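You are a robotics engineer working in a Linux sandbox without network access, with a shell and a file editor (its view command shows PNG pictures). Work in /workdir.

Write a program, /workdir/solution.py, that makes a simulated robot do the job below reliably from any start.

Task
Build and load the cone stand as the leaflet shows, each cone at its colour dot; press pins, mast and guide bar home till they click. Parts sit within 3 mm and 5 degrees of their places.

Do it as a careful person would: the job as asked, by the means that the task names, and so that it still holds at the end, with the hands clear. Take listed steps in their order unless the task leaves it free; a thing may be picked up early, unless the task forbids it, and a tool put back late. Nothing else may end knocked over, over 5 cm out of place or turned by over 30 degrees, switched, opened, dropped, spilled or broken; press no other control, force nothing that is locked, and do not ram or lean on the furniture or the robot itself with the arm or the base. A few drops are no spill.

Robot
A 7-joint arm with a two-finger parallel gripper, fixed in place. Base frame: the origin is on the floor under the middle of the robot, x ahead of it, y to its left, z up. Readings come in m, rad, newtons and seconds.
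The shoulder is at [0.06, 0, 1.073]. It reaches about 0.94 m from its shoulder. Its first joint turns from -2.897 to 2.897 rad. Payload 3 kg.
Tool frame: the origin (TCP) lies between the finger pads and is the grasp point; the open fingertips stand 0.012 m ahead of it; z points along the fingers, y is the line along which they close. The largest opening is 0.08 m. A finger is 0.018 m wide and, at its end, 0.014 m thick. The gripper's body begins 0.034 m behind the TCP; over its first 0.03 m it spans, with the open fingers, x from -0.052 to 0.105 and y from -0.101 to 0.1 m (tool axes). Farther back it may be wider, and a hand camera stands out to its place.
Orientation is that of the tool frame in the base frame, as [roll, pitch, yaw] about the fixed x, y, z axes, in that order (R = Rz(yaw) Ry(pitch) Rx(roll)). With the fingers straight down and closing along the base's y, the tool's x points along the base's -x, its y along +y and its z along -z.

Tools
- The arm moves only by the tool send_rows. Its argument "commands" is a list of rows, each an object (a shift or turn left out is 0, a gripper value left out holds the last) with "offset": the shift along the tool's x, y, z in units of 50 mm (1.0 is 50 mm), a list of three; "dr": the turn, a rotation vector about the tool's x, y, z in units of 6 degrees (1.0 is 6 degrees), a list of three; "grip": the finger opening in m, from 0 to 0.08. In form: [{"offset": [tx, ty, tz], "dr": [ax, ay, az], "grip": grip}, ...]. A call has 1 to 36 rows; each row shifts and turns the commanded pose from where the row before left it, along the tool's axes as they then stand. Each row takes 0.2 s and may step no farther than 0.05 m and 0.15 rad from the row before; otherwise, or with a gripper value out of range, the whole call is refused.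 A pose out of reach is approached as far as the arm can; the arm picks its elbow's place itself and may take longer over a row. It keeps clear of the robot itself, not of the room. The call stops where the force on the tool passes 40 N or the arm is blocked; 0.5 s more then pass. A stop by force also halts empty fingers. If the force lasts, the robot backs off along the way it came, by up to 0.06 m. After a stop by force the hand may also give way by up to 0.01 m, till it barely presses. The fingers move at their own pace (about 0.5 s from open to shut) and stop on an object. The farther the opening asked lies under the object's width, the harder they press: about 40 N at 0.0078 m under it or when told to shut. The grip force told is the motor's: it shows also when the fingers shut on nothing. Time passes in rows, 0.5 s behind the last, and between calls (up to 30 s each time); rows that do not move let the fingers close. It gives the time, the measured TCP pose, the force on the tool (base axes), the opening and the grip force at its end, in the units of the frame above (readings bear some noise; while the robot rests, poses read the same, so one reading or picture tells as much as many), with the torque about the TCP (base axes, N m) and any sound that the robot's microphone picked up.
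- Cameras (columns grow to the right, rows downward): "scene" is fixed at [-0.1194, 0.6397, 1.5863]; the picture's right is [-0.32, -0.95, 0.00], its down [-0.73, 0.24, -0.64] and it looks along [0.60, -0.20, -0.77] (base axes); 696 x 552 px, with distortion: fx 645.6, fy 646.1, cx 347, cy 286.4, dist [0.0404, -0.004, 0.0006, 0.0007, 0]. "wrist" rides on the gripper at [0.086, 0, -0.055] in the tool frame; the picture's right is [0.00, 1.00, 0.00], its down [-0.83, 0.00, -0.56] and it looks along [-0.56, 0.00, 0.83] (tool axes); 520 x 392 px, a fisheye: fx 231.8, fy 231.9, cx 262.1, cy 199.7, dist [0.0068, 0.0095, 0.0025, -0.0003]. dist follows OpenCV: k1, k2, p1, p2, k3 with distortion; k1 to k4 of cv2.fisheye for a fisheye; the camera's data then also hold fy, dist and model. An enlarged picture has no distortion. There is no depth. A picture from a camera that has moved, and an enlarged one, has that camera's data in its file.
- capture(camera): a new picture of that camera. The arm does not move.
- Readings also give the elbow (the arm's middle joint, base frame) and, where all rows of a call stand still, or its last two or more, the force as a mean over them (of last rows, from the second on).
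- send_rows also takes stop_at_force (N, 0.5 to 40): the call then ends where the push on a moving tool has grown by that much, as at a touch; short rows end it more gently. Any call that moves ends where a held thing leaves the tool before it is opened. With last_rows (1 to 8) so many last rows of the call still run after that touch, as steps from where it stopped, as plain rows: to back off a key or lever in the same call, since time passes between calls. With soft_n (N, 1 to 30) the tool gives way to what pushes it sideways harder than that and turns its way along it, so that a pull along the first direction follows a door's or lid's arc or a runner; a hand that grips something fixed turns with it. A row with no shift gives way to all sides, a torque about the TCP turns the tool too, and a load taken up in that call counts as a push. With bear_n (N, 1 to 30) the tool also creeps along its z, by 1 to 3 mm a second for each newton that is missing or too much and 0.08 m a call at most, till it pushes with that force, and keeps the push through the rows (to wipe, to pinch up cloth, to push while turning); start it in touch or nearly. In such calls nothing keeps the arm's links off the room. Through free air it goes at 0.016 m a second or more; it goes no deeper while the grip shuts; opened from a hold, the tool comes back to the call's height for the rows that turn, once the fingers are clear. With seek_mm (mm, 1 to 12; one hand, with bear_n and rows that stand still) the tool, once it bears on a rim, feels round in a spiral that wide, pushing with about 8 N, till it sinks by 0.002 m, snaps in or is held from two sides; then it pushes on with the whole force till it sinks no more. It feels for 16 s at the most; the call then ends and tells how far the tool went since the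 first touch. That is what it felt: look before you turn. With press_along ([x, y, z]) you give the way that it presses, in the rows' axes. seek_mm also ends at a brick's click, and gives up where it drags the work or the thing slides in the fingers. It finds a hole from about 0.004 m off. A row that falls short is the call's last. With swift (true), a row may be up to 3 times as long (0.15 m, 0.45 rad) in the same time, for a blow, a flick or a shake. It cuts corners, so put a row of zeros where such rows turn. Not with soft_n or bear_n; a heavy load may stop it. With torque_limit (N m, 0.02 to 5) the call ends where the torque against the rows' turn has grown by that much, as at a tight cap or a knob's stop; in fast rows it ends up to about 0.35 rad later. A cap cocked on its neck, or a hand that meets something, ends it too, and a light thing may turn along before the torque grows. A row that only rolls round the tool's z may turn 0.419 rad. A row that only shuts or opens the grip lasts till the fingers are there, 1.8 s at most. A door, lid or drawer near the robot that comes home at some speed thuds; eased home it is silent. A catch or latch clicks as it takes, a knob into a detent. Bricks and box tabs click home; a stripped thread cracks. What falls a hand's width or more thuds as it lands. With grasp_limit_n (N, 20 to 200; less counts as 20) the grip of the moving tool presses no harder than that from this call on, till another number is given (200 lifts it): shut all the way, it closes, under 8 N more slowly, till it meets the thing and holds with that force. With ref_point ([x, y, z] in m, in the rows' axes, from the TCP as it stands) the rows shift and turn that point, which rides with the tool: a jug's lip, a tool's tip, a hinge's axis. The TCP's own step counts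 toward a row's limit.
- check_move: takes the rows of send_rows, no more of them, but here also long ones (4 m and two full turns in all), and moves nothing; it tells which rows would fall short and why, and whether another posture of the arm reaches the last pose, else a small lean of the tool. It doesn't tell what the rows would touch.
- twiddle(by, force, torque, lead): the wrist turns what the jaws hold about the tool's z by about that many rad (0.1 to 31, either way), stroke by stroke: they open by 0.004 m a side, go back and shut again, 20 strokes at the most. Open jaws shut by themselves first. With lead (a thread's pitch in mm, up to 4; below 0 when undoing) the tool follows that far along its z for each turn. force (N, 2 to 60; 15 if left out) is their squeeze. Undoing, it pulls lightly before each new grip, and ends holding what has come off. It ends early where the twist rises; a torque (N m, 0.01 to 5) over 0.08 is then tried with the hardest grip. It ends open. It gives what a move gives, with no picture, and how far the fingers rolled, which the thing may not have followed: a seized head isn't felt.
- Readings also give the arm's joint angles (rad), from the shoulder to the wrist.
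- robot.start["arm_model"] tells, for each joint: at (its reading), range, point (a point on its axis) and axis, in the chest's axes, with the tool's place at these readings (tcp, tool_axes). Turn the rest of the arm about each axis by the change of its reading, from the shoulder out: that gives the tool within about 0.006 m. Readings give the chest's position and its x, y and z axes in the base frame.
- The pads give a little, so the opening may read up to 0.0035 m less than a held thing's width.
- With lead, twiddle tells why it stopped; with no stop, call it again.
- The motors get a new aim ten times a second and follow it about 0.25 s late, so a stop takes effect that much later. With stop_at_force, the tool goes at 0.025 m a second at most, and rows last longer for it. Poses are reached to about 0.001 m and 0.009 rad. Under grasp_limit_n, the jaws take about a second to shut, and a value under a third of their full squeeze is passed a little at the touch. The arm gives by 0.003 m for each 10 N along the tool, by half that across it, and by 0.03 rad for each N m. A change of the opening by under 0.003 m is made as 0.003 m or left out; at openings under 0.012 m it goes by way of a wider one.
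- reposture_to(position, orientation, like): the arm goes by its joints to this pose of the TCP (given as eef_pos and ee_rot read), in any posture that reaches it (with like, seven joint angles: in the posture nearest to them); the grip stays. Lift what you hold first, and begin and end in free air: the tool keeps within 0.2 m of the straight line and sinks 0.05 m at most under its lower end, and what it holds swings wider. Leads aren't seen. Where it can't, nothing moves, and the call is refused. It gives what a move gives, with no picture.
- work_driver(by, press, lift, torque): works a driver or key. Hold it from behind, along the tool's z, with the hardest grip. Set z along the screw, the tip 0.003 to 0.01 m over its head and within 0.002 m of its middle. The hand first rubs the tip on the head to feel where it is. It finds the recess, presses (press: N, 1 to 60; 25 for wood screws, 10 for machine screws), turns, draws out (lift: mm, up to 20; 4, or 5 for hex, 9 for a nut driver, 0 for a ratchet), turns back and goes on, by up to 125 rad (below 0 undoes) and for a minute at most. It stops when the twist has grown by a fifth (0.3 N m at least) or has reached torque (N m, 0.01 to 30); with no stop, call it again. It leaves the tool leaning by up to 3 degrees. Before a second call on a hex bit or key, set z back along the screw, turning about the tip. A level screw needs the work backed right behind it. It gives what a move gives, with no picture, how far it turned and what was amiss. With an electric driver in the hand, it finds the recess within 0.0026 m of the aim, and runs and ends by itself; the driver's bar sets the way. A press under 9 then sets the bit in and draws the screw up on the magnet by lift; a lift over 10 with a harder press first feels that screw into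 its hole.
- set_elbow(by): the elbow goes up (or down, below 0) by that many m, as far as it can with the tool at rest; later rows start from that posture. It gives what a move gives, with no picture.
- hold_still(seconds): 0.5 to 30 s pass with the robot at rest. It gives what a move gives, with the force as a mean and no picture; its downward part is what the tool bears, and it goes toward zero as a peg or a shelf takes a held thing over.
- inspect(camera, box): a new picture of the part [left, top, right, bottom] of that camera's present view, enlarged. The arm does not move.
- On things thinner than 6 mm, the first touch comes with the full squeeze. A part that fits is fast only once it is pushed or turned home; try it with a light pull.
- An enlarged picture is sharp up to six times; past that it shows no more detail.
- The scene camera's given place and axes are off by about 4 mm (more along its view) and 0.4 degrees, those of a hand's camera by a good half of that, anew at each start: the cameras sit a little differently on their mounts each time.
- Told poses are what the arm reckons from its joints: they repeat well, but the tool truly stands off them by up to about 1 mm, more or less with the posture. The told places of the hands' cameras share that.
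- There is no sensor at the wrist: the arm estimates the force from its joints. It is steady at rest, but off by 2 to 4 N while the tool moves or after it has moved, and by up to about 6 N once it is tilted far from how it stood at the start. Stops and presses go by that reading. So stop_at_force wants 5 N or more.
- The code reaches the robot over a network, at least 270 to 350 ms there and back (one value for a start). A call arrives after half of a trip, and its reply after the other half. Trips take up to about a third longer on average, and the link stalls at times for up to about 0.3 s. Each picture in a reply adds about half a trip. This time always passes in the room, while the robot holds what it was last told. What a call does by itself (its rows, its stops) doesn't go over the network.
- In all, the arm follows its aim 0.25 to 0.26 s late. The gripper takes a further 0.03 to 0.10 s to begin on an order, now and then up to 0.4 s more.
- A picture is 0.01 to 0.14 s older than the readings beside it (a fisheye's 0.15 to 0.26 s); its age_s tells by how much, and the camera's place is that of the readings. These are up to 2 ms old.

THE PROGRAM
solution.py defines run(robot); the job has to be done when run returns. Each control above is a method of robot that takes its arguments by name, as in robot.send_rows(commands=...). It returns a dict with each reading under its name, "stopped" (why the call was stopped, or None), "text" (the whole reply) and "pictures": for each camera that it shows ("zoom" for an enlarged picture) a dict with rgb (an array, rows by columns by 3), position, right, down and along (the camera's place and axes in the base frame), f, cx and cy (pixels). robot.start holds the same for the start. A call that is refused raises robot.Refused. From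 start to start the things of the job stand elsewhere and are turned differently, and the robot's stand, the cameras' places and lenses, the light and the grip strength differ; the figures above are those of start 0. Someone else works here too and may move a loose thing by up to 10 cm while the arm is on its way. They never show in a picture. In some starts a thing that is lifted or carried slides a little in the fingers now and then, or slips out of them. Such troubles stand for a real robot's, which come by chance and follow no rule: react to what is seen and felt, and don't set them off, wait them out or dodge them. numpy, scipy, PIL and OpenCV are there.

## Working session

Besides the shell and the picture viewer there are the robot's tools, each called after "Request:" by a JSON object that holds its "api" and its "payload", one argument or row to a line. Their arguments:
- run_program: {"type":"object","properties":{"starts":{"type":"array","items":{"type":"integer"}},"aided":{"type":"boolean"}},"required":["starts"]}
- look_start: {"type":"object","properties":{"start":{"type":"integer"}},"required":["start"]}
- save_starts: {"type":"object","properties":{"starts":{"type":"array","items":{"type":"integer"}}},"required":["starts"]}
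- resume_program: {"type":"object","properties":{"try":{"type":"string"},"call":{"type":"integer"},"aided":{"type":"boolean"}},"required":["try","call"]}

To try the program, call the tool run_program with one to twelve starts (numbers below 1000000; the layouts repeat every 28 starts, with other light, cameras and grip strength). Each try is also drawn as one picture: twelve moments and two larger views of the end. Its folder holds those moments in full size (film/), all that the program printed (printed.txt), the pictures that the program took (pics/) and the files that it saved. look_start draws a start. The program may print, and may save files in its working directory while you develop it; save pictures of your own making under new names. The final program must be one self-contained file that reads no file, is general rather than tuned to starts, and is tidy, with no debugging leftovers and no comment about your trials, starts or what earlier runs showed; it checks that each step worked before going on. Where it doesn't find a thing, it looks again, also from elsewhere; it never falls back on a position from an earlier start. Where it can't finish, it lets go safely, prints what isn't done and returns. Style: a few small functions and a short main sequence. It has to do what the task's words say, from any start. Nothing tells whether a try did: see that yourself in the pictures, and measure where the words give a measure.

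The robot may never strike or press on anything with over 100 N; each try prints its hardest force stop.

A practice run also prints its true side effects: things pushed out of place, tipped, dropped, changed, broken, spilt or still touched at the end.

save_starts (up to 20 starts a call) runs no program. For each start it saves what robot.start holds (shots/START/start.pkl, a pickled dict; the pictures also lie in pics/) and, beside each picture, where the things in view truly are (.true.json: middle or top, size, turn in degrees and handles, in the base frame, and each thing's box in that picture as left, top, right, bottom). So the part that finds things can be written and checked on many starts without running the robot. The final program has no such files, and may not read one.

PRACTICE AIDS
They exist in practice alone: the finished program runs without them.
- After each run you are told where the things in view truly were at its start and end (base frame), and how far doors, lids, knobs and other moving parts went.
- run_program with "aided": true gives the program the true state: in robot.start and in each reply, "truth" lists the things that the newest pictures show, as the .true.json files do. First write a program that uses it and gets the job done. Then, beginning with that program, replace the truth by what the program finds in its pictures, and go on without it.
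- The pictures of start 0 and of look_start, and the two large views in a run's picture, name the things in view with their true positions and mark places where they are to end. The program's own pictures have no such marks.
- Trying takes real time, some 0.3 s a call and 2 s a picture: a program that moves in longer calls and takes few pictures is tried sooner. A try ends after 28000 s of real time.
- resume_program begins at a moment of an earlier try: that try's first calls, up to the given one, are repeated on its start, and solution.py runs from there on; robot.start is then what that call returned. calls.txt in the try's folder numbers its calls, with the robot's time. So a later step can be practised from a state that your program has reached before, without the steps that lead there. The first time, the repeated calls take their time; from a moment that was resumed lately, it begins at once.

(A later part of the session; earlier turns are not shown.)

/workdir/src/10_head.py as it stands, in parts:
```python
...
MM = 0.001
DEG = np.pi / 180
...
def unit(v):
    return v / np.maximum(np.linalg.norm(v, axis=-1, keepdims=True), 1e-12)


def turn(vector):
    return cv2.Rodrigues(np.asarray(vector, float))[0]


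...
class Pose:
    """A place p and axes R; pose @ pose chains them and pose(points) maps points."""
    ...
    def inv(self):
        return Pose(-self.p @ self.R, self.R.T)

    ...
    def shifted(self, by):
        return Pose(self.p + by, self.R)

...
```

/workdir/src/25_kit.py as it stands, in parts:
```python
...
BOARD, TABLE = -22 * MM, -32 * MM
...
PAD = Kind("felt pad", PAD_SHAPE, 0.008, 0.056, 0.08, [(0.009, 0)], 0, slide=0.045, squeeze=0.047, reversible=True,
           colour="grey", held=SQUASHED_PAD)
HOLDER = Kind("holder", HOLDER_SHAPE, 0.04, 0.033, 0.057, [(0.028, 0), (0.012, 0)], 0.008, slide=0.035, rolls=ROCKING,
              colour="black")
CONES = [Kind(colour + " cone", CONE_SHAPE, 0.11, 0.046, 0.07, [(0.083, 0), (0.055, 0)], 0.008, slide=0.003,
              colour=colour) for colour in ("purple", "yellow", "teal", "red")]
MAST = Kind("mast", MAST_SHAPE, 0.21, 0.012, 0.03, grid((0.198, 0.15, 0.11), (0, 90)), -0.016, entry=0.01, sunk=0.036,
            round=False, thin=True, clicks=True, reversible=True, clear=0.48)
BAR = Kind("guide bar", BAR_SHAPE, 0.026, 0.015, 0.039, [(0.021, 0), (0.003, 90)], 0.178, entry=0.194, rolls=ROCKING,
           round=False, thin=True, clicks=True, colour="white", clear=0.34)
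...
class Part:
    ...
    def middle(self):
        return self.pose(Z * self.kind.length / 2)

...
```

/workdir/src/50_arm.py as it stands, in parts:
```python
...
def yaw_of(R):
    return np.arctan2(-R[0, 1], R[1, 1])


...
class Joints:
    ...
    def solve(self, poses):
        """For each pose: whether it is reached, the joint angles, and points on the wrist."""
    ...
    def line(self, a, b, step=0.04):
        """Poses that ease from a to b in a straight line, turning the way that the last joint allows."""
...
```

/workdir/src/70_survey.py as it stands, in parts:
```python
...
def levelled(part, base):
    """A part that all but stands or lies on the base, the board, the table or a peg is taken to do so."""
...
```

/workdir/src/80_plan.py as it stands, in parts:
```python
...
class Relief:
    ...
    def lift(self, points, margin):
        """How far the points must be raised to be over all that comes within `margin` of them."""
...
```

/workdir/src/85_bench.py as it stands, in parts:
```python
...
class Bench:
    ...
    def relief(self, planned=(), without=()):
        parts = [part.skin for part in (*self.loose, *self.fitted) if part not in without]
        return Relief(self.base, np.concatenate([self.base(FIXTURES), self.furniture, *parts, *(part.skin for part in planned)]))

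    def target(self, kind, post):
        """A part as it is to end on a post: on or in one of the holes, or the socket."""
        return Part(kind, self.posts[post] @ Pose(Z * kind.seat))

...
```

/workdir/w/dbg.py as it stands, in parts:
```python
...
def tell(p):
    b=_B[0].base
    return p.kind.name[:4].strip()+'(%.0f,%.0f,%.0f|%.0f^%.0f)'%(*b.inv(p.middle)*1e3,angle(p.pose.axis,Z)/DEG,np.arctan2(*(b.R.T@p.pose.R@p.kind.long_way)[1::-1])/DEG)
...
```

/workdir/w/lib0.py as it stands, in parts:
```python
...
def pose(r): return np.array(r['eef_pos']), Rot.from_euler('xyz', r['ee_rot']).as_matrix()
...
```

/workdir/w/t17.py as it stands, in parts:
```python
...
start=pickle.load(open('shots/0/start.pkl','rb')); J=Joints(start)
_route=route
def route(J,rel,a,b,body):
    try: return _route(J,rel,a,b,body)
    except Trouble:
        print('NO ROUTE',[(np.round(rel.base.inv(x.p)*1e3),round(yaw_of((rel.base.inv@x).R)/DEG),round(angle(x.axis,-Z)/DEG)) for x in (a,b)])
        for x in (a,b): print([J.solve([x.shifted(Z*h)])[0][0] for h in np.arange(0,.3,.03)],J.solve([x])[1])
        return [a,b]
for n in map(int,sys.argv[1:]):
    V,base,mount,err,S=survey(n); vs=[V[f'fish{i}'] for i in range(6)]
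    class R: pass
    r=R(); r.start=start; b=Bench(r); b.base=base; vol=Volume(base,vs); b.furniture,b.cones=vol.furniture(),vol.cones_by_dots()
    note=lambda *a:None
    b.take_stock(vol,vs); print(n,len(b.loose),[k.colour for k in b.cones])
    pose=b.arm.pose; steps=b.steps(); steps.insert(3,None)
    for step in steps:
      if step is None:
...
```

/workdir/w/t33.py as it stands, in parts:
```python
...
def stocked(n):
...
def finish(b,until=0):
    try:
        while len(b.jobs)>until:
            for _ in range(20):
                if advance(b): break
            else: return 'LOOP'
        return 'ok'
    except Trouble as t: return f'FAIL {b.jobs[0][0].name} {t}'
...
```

```bash
cd /workdir && cat > w/t34.py <<'E'
# offline: random drops. t34.py KIND SEED COUNT
exec(open('w/t33.py').read())
name,seed,count=sys.argv[1],int(sys.argv[2]),int(sys.argv[3]); only=list(map(int,sys.argv[4:]))
def fits(b,rel,p,level):
    return rel.lift(p.skin,0)<0.8*MM and rel.lift(p.middle[None],0)>level-b.base.inv(p.middle)[2]-MM
res=[]
for i in only or range(count):
    rng=np.random.default_rng(seed*1000+i); n=rng.choice([28,29,30,31,33,36,37,40,41]); b=stocked(n)
    idx=[j for j,(k,_) in enumerate(b.jobs) if k.name.endswith(name)]; due=rng.choice(idx)
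    for k,post in b.jobs[:due]:
        b.loose.remove([p for p in b.loose if p.kind is k][rng.integers(sum(p.kind is k for p in b.loose))]); b.fitted.append(b.target(k,post))
    b.jobs=b.jobs[due:]; kind=b.jobs[0][0]
    if kind in (*CONES,MAST,BAR):
        bar=[p for p in b.loose if p.kind is BAR][0]; bar.pose=b.base@Pose((.21,-.12,BOARD))
    old=[p for p in b.loose if p.kind is kind][0]; b.loose.remove(old); rel=b.relief(); tgt=b.target(*b.jobs[0])
    while True:
        t=rng.random(); c=b.base.inv(old.middle*t+tgt.middle*(1-t))+rng.normal(size=3)*0.035; level=rng.choice([0,BOARD,BOARD,TABLE]); yaw=rng.uniform(0,2*np.pi)
        if rng.random()<0.25: yaw=rng.choice([0,np.pi])+rng.normal()*0.02
        lean={HOLDER:98,**dict.fromkeys(CONES,94)}.get(kind,90)
        if kind is PAD or (kind is HOLDER and rng.random()<0.25): lean=rng.choice([0,180])
        R=turn(Z*yaw)@turn(Y*lean*DEG)
        if kind is MAST and rng.random()<.7: R=R@turn(Z*np.pi/2)
        if kind is BAR: R=turn(Z*yaw)@turn(X*rng.choice([100,-100])*DEG)
        p=Part(kind,b.base@Pose((*c[:2],0),R)@Pose(-Z*kind.length/2)); p.pose=p.pose.shifted(Z*(level-b.base.inv(p.skin)[:,2].min()))
        if not fits(b,rel,p,level) or b.base.inv(p.middle)[1]<-0.19: continue
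        if kind.round and p.lying and rng.random()<0.6:
            way=unit(np.cross(Z,p.pose.axis))*rng.choice([-1,1])
            for _ in range(60):
                q=Part(kind,p.pose.shifted(way*MM))
                if not fits(b,rel,q,level): break
                p=q
        break
    p=levelled(p,b.base); b.loose.append(p); LOG.clear(); t0=time.time(); s=tell(p)
    r=finish(b,len(b.jobs)-(idx[-1]-due+1)); res.append(r=='ok')
    print(i,n,f'fitted {due-idx[0]}',s,r[:40],'%.0fs'%(time.time()-t0),' ; '.join(l if only else l.split('|')[0][:4]+(l.split(' by')[1] if 'push' in l else '') for l in LOG),flush=True)
print(name,sum(res),'of',len(res))
E
export OMP_NUM_THREADS=1; timeout 560 python w/t34.py pin 1 30 > /tmp/o1 2>&1 & timeout 560 python w/t34.py pin 2 30 > /tmp/o2 2>&1; wait; cat /tmp/o1 /tmp/o2 | cut -c1-170
```

```text
0 29 fitted 2 pin(52,-151,-18|90^-6) ok 3s pin( ; pin( ; pin(
1 41 fitted 2 pin(40,-129,-18|90^-16) ok 3s pin( ; pin( ; pin(
2 36 fitted 1 pin(-43,-41,4|90^-2) ok 3s pin( ; pin( ; pin(
3 30 fitted 0 pin(-112,25,4|90^1) ok 3s pin( ; pin(
4 37 fitted 0 pin(-182,-11,-18|90^-70) FAIL pin it is not in sight and within r 5s 
5 31 fitted 0 pin(-68,-63,-18|90^-156) FAIL pin it is not in sight and within r 7s 
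6 33 fitted 1 pin(-27,-8,4|90^-76) ok 2s pin( ; pin(
7 28 fitted 0 pin(-102,-42,4|90^133) ok 4s pin( ; pin( ; pin(
8 31 fitted 0 pin(71,-32,4|90^-180) ok 5s pin( ; pin( ; pin(
9 37 fitted 0 pin(-87,-23,4|90^-161) ok 5s push [-40.   0.   0.] yaw-90 tilt0 ; pin( ; pin( ; pin(
10 37 fitted 0 pin(-127,-38,4|90^-44) ok 4s pin( ; pin( ; pin(
11 30 fitted 1 pin(-23,-13,4|90^179) FAIL pin the arm has no clear way there 3s pin(
12 37 fitted 1 pin(-55,16,4|90^94) ok 3s pin( ; pin( ; pin(
13 29 fitted 3 pin(27,-33,4|90^158) ok 4s pin( ; pin( ; pin(
14 36 fitted 1 pin(-132,-54,-18|90^-171) FAIL pin it is not in sight and within r 5s 
15 36 fitted 1 pin(-47,-10,4|90^-128) ok 4s pin( ; pin( ; pin(
16 36 fitted 0 pin(-98,4,4|90^-159) ok 4s pin( ; pin( ; pin(
17 41 fitted 3 pin(-15,-17,4|90^-106) FAIL pin the arm has no clear way there 0s 
18 41 fitted 2 pin(38,-123,-18|90^-116) ok 1s pin( ; pin(
19 31 fitted 0 pin(-59,-5,4|90^-169) ok 4s pin( ; pin( ; pin(
20 40 fitted 2 pin(-168,-2,-18|90^-80) FAIL pin it is not in sight and within r 4s 
21 29 fitted 1 pin(-21,3,4|90^6) ok 2s pin( ; pin(
22 40 fitted 0 pin(-150,-15,4|90^-179) FAIL pin it is not in sight and within r 29s 
23 30 fitted 1 pin(-19,-83,-18|90^-1) ok 6s push [100.  -1.   0.] yaw89 tilt0 ; pin( ; pin(
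24 36 fitted 1 pin(16,-73,-18|90^-10) FAIL pin it is not in sight and within r 5s 
25 37 fitted 3 pin(70,-29,4|90^2) ok 1s pin( ; pin(
26 36 fitted 0 pin(-152,7,4|90^179) ok 4s pin( ; pin( ; pin(
27 36 fitted 0 pin(-164,-53,-18|90^179) ok 20s yell ; teal ; pin( ; pin( ; pin(
28 36 fitted 3 pin(-95,-55,-18|90^6) FAIL pin it is not in sight and within r 5s 
29 36 fitted 3 pin(98,-52,-18|90^-180) FAIL pin it is not in sight and within r 7s 
pin 20 of 30
0 30 fitted 2 pin(-25,-75,-18|90^179) ok 4s push [-120.   -0.    0.] yaw90 tilt0 ; pin( ; pin(
1 28 fitted 1 pin(-78,-18,4|90^-1) ok 2s pin( ; pin(
2 40 fitted 3 pin(130,27,4|90^-51) ok 1s pin( ; pin(
3 40 fitted 1 pin(35,-19,4|90^-1) ok 2s pin( ; pin(
4 37 fitted 2 pin(-51,-74,-18|90^180) FAIL pin it is not in sight and within r 10s 
5 30 fitted 2 pin(9,-126,-18|90^-175) FAIL pin the arm has no clear way there 5s push [80. -0.  0.] yaw0 tilt0 ; pin(
6 29 fitted 3 pin(77,-28,4|90^-138) ok 3s pin( ; pin( ; pin(
7 31 fitted 3 pin(-4,-65,-18|90^179) ok 5s push [-140.    0.   -0.] yaw90 tilt0 ; pin( ; pin( ; pin(
8 37 fitted 3 pin(99,-0,4|90^-117) ok 2s pin( ; pin( ; pin(
9 41 fitted 0 pin(-145,31,4|90^179) ok 4s pin( ; pin( ; pin(
10 37 fitted 0 pin(-130,-81,-18|90^179) FAIL pin it is not in sight and within r 10s 
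11 37 fitted 2 pin(-3,-72,-18|90^-179) ok 8s push [180.  -0.  -0.] yaw90 tilt0 ; pin( ; pin( ; pin(
12 40 fitted 0 pin(-100,25,4|90^-108) ok 5s pin( ; pin( ; pin(
13 33 fitted 1 pin(-55,-26,4|90^-175) ok 3s pin( ; pin( ; pin(
14 31 fitted 3 pin(93,-95,-18|90^-84) ok 2s pin( ; pin( ; pin(
15 40 fitted 2 pin(-166,-117,-18|90^-90) ok 1s pin( ; pin(
16 29 fitted 3 pin(29,-55,-18|90^-178) ok 6s push [120.   0.   0.] yaw90 tilt10 ; pin( ; pin( ; pin(
17 31 fitted 3 pin(145,15,4|90^-179) ok 2s pin( ; pin( ; pin(
18 30 fitted 1 pin(-132,-80,-18|90^179) FAIL pin the arm has no clear way there 4s push [-40.  -0.   0.] yaw90 tilt0 ; pin(
19 30 fitted 0 pin(-64,-8,4|90^67) ok 3s pin( ; pin(
20 28 fitted 1 pin(-10,-68,-18|90^179) FAIL pin it is not in sight and within r 8s 
21 37 fitted 3 pin(-89,-74,-18|90^-2) FAIL pin it is not in sight and within r 7s 
22 37 fitted 0 pin(-185,-98,-18|90^116) ok 4s pin( ; pin( ; pin(
23 33 fitted 0 pin(-135,-15,4|90^-86) ok 7s teal ; pin( ; pin( ; pin(
24 30 fitted 2 pin(-91,-83,-18|90^-0) FAIL pin the arm has no clear way there 4s push [-60.  -0.   0.] yaw90 tilt0 ; pin(
25 33 fitted 3 pin(58,-67,-18|90^165) FAIL pin it is not in sight and within r 4s 
26 40 fitted 0 pin(-124,1,4|90^-19) FAIL pin it is not in sight and within r 14s 
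27 36 fitted 0 pin(-163,-60,-18|90^-179) ok 16s yell ; teal ; pin( ; pin( ; pin(
28 36 fitted 1 pin(-176,-110,-18|90^-61) ok 3s pin( ; pin( ; pin(
29 30 fitted 3 pin(138,-91,-18|90^10) FAIL pin the arm has no clear way there 2s pin(
pin 20 of 30
```

```bash
cd /workdir && python - <<'E'
s=open('w/t34.py').read()
s=s.replace("    r=finish(b,","    if os.environ.get('BARE'): b.loose=[x for x in b.loose if x.kind is kind]\n    r=finish(b,")
open('w/t34.py','w').write(s)
E
export OMP_NUM_THREADS=1; BARE=1 timeout 560 python w/t34.py pin 1 30 4 5 11 14 17 20 22 24 28 29 > /tmp/o1 2>&1 & BARE=1 timeout 560 python w/t34.py pin 2 30 4 5 10 18 20 21 24 25 26 29 > /tmp/o2 2>&1; wait; cat /tmp/o1 /tmp/o2 | cut -c1-330
```

```text
4 37 fitted 0 pin(-182,-11,-18|90^-70) ok 5s push pin(-182,-11,-18|90^-70) by [-14.  38.   0.] yaw20 tilt0 ; pin(-196,27,-18|90^-70)->pin(150,-120,-18|90^-0) c3.8 yaw110 tilt0 up10 | yaw-180 tilt0 up0 ; pin(150,-120,-18|90^-0)->pin(117,-0,27|0^180) c5.3 yaw0 tilt50 up13 | yaw135 tilt40 up0 ; pin(117,-0,27|0^180)->pin(117,-0,27|0
5 31 fitted 0 pin(-68,-63,-18|90^-156) ok 4s push pin(-68,-63,-18|90^-156) by [-80.   0.  -0.] yaw90 tilt10 ; pin(-148,-63,-18|90^-156)->pin(117,0,28|0^1) c5.7 yaw-156 tilt50 up13 | yaw135 tilt40 up0 ; pin(117,0,28|0^1)->pin(117,0,28|0^1) c1.6 yaw90 tilt0 up0 | yaw90 tilt0 up0
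11 30 fitted 1 pin(-23,-13,4|90^179) ok 3s pin(-23,-13,4|90^179)->pin(150,-120,-18|90^-0) c4.0 yaw179 tilt0 up10 | yaw0 tilt0 up0 ; pin(150,-120,-18|90^-0)->pin(117,0,27|0^0) c5.3 yaw0 tilt50 up13 | yaw150 tilt40 up0 ; pin(117,0,27|0^0)->pin(117,0,27|0^0) c1.6 yaw90 tilt0 up0 | yaw90 tilt0 up0
14 36 fitted 1 pin(-132,-54,-18|90^-171) ok 3s push pin(-132,-54,-18|90^-171) by [-60.   0.   0.] yaw90 tilt10 ; pin(-192,-54,-18|90^-171)->pin(117,0,27|0^0) c5.3 yaw-171 tilt50 up13 | yaw150 tilt40 up0 ; pin(117,0,27|0^0)->pin(117,0,27|0^0) c1.6 yaw90 tilt0 up0 | yaw90 tilt0 up0
17 41 fitted 3 pin(-15,-17,4|90^-106) FAIL pin the arm has no clear way there 0s 
20 40 fitted 2 pin(-168,-2,-18|90^-80) ok 2s push pin(-168,-2,-18|90^-80) by [  7. -39.   0.] yaw-170 tilt0 ; pin(-162,-41,-18|90^-80)->pin(117,0,27|0^-180) c5.8 yaw100 tilt30 up13 | yaw-45 tilt60 up0 ; pin(117,0,27|0^-180)->pin(117,0,27|0^-180) c1.6 yaw90 tilt0 up0 | yaw90 tilt0 up0
22 40 fitted 0 pin(-150,-15,4|90^-179) ok 2s pin(-150,-15,4|90^-179)->pin(-117,0,27|0^-180) c4.4 yaw-179 tilt50 up0 | yaw150 tilt40 up0
24 36 fitted 1 pin(16,-73,-18|90^-10) ok 3s push pin(16,-73,-18|90^-10) by [39. -7.  0.] yaw80 tilt0 ; pin(55,-80,-18|90^-10)->pin(117,0,27|0^0) c5.4 yaw-10 tilt40 up13 | yaw180 tilt50 up0 ; pin(117,0,27|0^0)->pin(117,0,27|0^0) c1.6 yaw90 tilt0 up0 | yaw90 tilt0 up0
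28 36 fitted 3 pin(-95,-55,-18|90^6) ok 4s push pin(-95,-55,-18|90^6) by [-60.   0.   0.] yaw90 tilt10 ; pin(-155,-55,-18|90^6)->pin(150,-120,-18|90^-0) c4.0 yaw-174 tilt0 up10 | yaw-180 tilt0 up0 ; pin(150,-120,-18|90^-0)->pin(117,0,27|0^0) c5.3 yaw0 tilt50 up13 | yaw150 tilt40 up0 ; pin(117,0,27|0^0)->pin(117,0,27|0^0) c1.6 ya
29 36 fitted 3 pin(98,-52,-18|90^-180) ok 3s push pin(98,-52,-18|90^-180) by [60. -0.  0.] yaw90 tilt10 ; pin(158,-52,-18|90^-180)->pin(150,-120,-18|90^-0) c4.0 yaw0 tilt0 up10 | yaw-180 tilt0 up0 ; pin(150,-120,-18|90^-0)->pin(117,0,27|0^0) c5.3 yaw0 tilt50 up13 | yaw150 tilt40 up0 ; pin(117,0,27|0^0)->pin(117,0,27|0^0) c1.6 ya
pin 9 of 10
4 37 fitted 2 pin(-51,-74,-18|90^180) ok 4s push pin(-51,-74,-18|90^180) by [-100.   -0.    0.] yaw90 tilt0 ; pin(-151,-74,-18|90^180)->pin(117,-0,27|0^180) c5.3 yaw180 tilt50 up13 | yaw135 tilt40 up0 ; pin(117,-0,27|0^180)->pin(117,-0,27|0^180) c1.6 yaw90 tilt0 up0 | yaw90 tilt0 up0
5 30 fitted 2 pin(9,-126,-18|90^-175) ok 4s push pin(9,-126,-18|90^-175) by [40.  4.  0.] yaw95 tilt0 ; pin(49,-123,-18|90^-175)->pin(150,-120,-18|90^-0) c4.2 yaw-175 tilt0 up10 | yaw0 tilt0 up0 ; pin(150,-120,-18|90^-0)->pin(117,0,27|0^0) c5.3 yaw0 tilt50 up13 | yaw150 tilt40 up0 ; pin(117,0,27|0^0)->pin(117,0,27|0^0) c1.6 yaw9
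10 37 fitted 0 pin(-130,-81,-18|90^179) ok 5s push pin(-130,-81,-18|90^179) by [-80.  -0.   0.] yaw90 tilt0 ; pin(-210,-81,-18|90^179)->pin(117,-0,27|0^180) c5.3 yaw179 tilt50 up13 | yaw135 tilt40 up0 ; pin(117,-0,27|0^180)->pin(117,-0,27|0^180) c1.6 yaw90 tilt0 up0 | yaw90 tilt0 up0
18 30 fitted 1 pin(-132,-80,-18|90^179) ok 3s push pin(-132,-80,-18|90^179) by [-40.  -0.   0.] yaw90 tilt0 ; pin(-172,-80,-18|90^179)->pin(117,0,27|0^0) c5.3 yaw179 tilt50 up13 | yaw150 tilt40 up0 ; pin(117,0,27|0^0)->pin(117,0,27|0^0) c1.6 yaw90 tilt0 up0 | yaw90 tilt0 up0
20 28 fitted 1 pin(-10,-68,-18|90^179) ok 6s push pin(-10,-68,-18|90^179) by [-140.    0.    0.] yaw90 tilt0 ; pin(-150,-68,-18|90^179)->pin(117,0,27|0^180) c5.2 yaw179 tilt50 up13 | yaw120 tilt40 up0 ; pin(117,0,27|0^180)->pin(117,0,27|0^180) c1.6 yaw90 tilt0 up0 | yaw90 tilt0 up0
21 37 fitted 3 pin(-89,-74,-18|90^-2) ok 4s push pin(-89,-74,-18|90^-2) by [-60.   2.   0.] yaw88 tilt0 ; pin(-149,-72,-18|90^-2)->pin(150,-120,-18|90^-0) c3.9 yaw178 tilt0 up10 | yaw-180 tilt0 up0 ; pin(150,-120,-18|90^-0)->pin(117,-0,27|0^180) c5.3 yaw0 tilt50 up13 | yaw135 tilt40 up0 ; pin(117,-0,27|0^180)->pin(117,-0,27|0^18
24 30 fitted 2 pin(-91,-83,-18|90^-0) ok 4s push pin(-91,-83,-18|90^-0) by [-60.  -0.   0.] yaw90 tilt0 ; pin(-151,-83,-18|90^-0)->pin(150,-120,-18|90^-0) c4.0 yaw180 tilt0 up10 | yaw-180 tilt0 up0 ; pin(150,-120,-18|90^-0)->pin(117,0,27|0^0) c5.3 yaw0 tilt50 up13 | yaw150 tilt40 up0 ; pin(117,0,27|0^0)->pin(117,0,27|0^0) c1.6 y
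25 33 fitted 3 pin(58,-67,-18|90^165) ok 3s push pin(58,-67,-18|90^165) by [60.  0.  0.] yaw90 tilt10 ; pin(118,-67,-18|90^165)->pin(150,-120,-18|90^0) c4.9 yaw-15 tilt20 up13 | yaw180 tilt20 up0 ; pin(150,-120,-18|90^0)->pin(117,0,27|0^0) c5.2 yaw-0 tilt50 up13 | yaw120 tilt40 up0 ; pin(117,0,27|0^0)->pin(117,0,27|0^0) c1.6 yaw
26 40 fitted 0 pin(-124,1,4|90^-19) ok 4s pin(-124,1,4|90^-19)->pin(150,-120,-18|90^0) c4.0 yaw161 tilt10 up11 | yaw180 tilt10 up0 ; pin(150,-120,-18|90^0)->pin(117,0,27|0^-180) c5.2 yaw-0 tilt50 up13 | yaw120 tilt40 up0 ; pin(117,0,27|0^-180)->pin(117,0,27|0^-180) c1.6 yaw90 tilt0 up0 | yaw90 tilt0 up0
29 30 fitted 3 pin(138,-91,-18|90^10) ok 1s pin(138,-91,-18|90^10)->pin(117,0,27|0^0) c5.4 yaw10 tilt40 up13 | yaw165 tilt50 up0 ; pin(117,0,27|0^0)->pin(117,0,27|0^0) c1.6 yaw90 tilt0 up0 | yaw90 tilt0 up0
pin 10 of 10
```

```bash
cd /workdir && cat > /tmp/a.py <<'E'
import sys
sys.argv=['x']+sys.argv[1:]
src=open('w/t34.py').read().replace("name,seed,count=","""_route=route
def route(J,rel,a,b,body,floor):
    try: return _route(J,rel,a,b,body,floor)
    except Trouble:
        d=lambda p:(np.round(BASE[0].inv(p.p)*1e3),round(yaw_of((BASE[0].inv@p).R)/DEG),np.round(BASE[0].inv.R@p.axis,2),np.round(p.p,2))
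        print('ROUTE',d(a),d(b),floor)
        level=[Pose(p.p*(1,1,0),p.R) for p in (a,b)]
        h=max(a.p[2],b.p[2],*(rel.lift(p(body),14*MM)+12*MM for p in J.line(*level,0.01))); print('height',h-BASE[0].p[2])
        stops=[*(p.shifted(Z*h) for p in level),b]; P=[p for x,y in zip(stops,stops[1:]) for p in J.line(x,y)]
        ok,q,_=J.solve(P)
        for o,qq,p in zip(ok,q,P):
            if not o: print(np.round(qq,2),np.round(p.p,2),np.round(p.axis,2))
        print(J.low,J.high)
        raise
name,seed,count=""")
exec(src)
E
python /tmp/a.py pin 1 30 11 17 | cut -c1-220; python /tmp/a.py pin 2 30 5 29 | cut -c1-220
```

```text
ROUTE (array([ 153., -120.,   -5.]), 0, array([-0.5 ,  0.  , -0.87]), array([0.4 , 0.26, 0.77])) (array([124., -11.,  60.]), 120, array([-0.43,  0.75, -0.5 ]), array([0.45, 0.36, 0.83])) -0.032
height 0.08856391139377895
[ 0.59  0.32  0.13  2.68  0.02 -0.48 -0.07] [0.44 0.33 0.86] [ 0.43  0.4  -0.81]
[ 0.33  0.37  0.37  2.68  0.02 -0.48 -0.21] [0.44 0.34 0.86] [ 0.43  0.46 -0.78]
[ 0.11  0.44  0.56  2.68 -0.02 -0.48 -0.34] [0.44 0.34 0.86] [ 0.42  0.53 -0.74]
[-0.23  0.62  0.89  2.68  0.1  -0.48 -0.69] [0.45 0.34 0.86] [ 0.4   0.59 -0.7 ]
[-0.51  0.96  1.2   2.65  0.37 -0.48 -1.26] [0.45 0.35 0.86] [ 0.38  0.65 -0.66]
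[-2.7623 -1.6279 -2.7623  0.75   -2.7623 -0.476  -3.5477] [2.7623 1.6279 2.7623 2.9369 2.7623 3.0241 1.9769]
11 30 fitted 1 pin(-23,-13,4|90^179) FAIL pin the arm has no clear way there 3s pin(-23,-13,4|90^179)->pin(120,-120,-18|90^-0) c5.7 yaw179 tilt0 up10 | yaw-0 tilt15 up9
ROUTE (array([ 270., -218.,  260.]), 45, array([-0.,  0., -1.]), array([0.48, 0.04, 1.03])) (array([-24., -48.,  17.]), 74, array([ 0.14,  0.48, -0.87]), array([0.4 , 0.37, 0.79])) 0.1
height 0.25975087723803547
[ 1.3   0.25 -0.62  2.42 -1.79 -0.03  1.98] [0.4  0.37 0.87] [ 0.44  0.24 -0.87]
[-2.7623 -1.6279 -2.7623  0.75   -2.7623 -0.476  -3.5477] [2.7623 1.6279 2.7623 2.9369 2.7623 3.0241 1.9769]
17 41 fitted 3 pin(-15,-17,4|90^-106) FAIL pin the arm has no clear way there 0s 
pin 0 of 2
ROUTE (array([ 153., -120.,   -5.]), 0, array([-0.5 ,  0.  , -0.87]), array([0.4 , 0.26, 0.77])) (array([124., -11.,  60.]), 120, array([-0.43,  0.75, -0.5 ]), array([0.45, 0.36, 0.83])) -0.032
height 0.08856391139377895
[ 0.59  0.32  0.13  2.68  0.02 -0.48 -0.07] [0.44 0.33 0.86] [ 0.43  0.4  -0.81]
[ 0.33  0.37  0.37  2.68  0.02 -0.48 -0.21] [0.44 0.34 0.86] [ 0.43  0.46 -0.78]
[ 0.11  0.44  0.56  2.68 -0.02 -0.48 -0.34] [0.44 0.34 0.86] [ 0.42  0.53 -0.74]
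[-0.23  0.62  0.89  2.68  0.1  -0.48 -0.69] [0.45 0.34 0.86] [ 0.4   0.59 -0.7 ]
[-0.51  0.96  1.2   2.65  0.37 -0.48 -1.26] [0.45 0.35 0.86] [ 0.38  0.65 -0.66]
[-2.7623 -1.6279 -2.7623  0.75   -2.7623 -0.476  -3.5477] [2.7623 1.6279 2.7623 2.9369 2.7623 3.0241 1.9769]
5 30 fitted 2 pin(9,-126,-18|90^-175) FAIL pin the arm has no clear way there 5s push pin(9,-126,-18|90^-175) by [80. -0.  0.] yaw0 tilt0 ; pin(89,-126,-18|90^-175)->pin(120,-120,-18|90^-0) c5.9 yaw-175 tilt10 up11 | yaw
ROUTE (array([ 153., -120.,   -5.]), 0, array([-0.5 ,  0.  , -0.87]), array([0.4 , 0.26, 0.77])) (array([124., -11.,  60.]), 120, array([-0.43,  0.75, -0.5 ]), array([0.45, 0.36, 0.83])) -0.032
height 0.08856391139377895
[ 0.59  0.32  0.13  2.68  0.02 -0.48 -0.07] [0.44 0.33 0.86] [ 0.43  0.4  -0.81]
[ 0.33  0.37  0.37  2.68  0.02 -0.48 -0.21] [0.44 0.34 0.86] [ 0.43  0.46 -0.78]
[ 0.11  0.44  0.56  2.68 -0.02 -0.48 -0.34] [0.44 0.34 0.86] [ 0.42  0.53 -0.74]
[-0.23  0.62  0.89  2.68  0.1  -0.48 -0.69] [0.45 0.34 0.86] [ 0.4   0.59 -0.7 ]
[-0.51  0.96  1.2   2.65  0.37 -0.48 -1.26] [0.45 0.35 0.86] [ 0.38  0.65 -0.66]
[-2.7623 -1.6279 -2.7623  0.75   -2.7623 -0.476  -3.5477] [2.7623 1.6279 2.7623 2.9369 2.7623 3.0241 1.9769]
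29 30 fitted 3 pin(138,-91,-18|90^10) FAIL pin the arm has no clear way there 2s pin(138,-91,-18|90^10)->pin(120,-120,-18|90^-0) c2.6 yaw10 tilt10 up11 | yaw0 tilt10 up0
pin 0 of 2
```

```bash
cd /workdir; ls; wc -l src/*; cat build.sh; cat w/dbg.py; cat w/inj.py
```

```text
build.sh
old
pics
runs
shots
solution.py
src
start0
w
   82 src/10_head.py
   52 src/20_shapes.py
  128 src/25_kit.py
   63 src/30_camera.py
  103 src/40_fit.py
  186 src/50_arm.py
   68 src/60_base.py
  202 src/70_survey.py
  133 src/80_plan.py
  114 src/85_bench.py
  337 src/90_job.py
 1468 total
#!/bin/sh
cd /workdir; cat src/[0-9]*.py "$@" > solution.py


import pickle, traceback
np.set_printoptions(precision=1,suppress=True,linewidth=200)
_N=[0]; _B=[None]; _DROP=[None]; _RNG=[None]; _LEFT=[0]
_INJECT={}; _MOST=0
def note(*a):
    with open('notes.txt','a') as f: print(f'[{_N[0]}]',*[round(x,4) if isinstance(x,float) else x for x in a],file=f)
def tell(p):
    b=_B[0].base
    return p.kind.name[:4].strip()+'(%.0f,%.0f,%.0f|%.0f^%.0f)'%(*b.inv(p.middle)*1e3,angle(p.pose.axis,Z)/DEG,np.arctan2(*(b.R.T@p.pose.R@p.kind.long_way)[1::-1])/DEG)
def _cold(x):
    if isinstance(x,View): return ('view',dict(x.__dict__,told=(x.told.p,x.told.R),pose=(x.pose.p,x.pose.R),blurs={},rgb=cv2.imencode('.png',x.rgb)[1],hidden=np.packbits(x.hidden),shape=x.hidden.shape))
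    if isinstance(x,Pose): return ('pose',(x.p,x.R))
    if isinstance(x,Part): return ('part',(x.kind.name,x.pose.p,x.pose.R))
    if isinstance(x,(list,tuple)): return ('list',[_cold(y) for y in x])
    return ('raw',x)
def keep(tag,*a):
    with open('log.pkl','ab') as f: pickle.dump((tag,_N[0],_cold(a)),f)
_init=Bench.__init__
def _new(s,r): _init(s,r); _B[0]=s
Bench.__init__=_new
_pick=pick
def pick(bench,part,grasp):
    _DROP[0]=None
    _pick(bench,part,grasp)
    if _LEFT[0]>0 and _RNG[0].random()<_INJECT.get(part.kind.name.split()[-1],0): _DROP[0]=int(_RNG[0].integers(2,12)); _LEFT[0]-=1
class _Spy:
    def __init__(s,r): s.r=r; s.start=r.start
    def __getattr__(s,name):
        def call(**k):
            drop=name=='send_rows' and _DROP[0] is not None
            if drop:
                rows=[dict(r) for r in k['commands']]; i=min(_DROP[0],len(rows)-1); _DROP[0]=None
                rows[i]['grip']=min(_B[0].arm.opening+0.014,0.08); k=dict(commands=rows[:i+2]); note('  INJECT',i,'of',len(rows))
            r=getattr(s.r,name)(**k); _N[0]+=1
            if drop: r=dict(r,stopped='injected',gripper_force=0.0)
            if r.get('stopped') and 'as was asked' not in r['stopped']: note('  STOPPED',r['stopped'][:200])
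            if r.get('heard'): note('  HEARD',r['heard'])
            for key in r:
                if 'reach' in key: note('  REACH',key,r[key])
            if 'joint angles' in r: keep('q',name,list(r['joint angles']),list(r['eef_pos']),list(r['ee_rot']),r['gripper_width'],r['gripper_force'],r['time_s'])
            if r.get('truth'): keep('truth',str(r['truth']))
            return r
        return call
_run=run
def run(robot):
    _RNG[0]=np.random.default_rng(int(robot.start['pictures']['wrist']['rgb'].sum())); _LEFT[0]=_MOST
    try: _run(_Spy(robot))
    except Exception: print(traceback.format_exc()[-900:])
_INJECT=dict(pin=0.3,pad=0.2,holder=0.25,cone=0.25,mast=0.4,bar=0.3); _MOST=5
```

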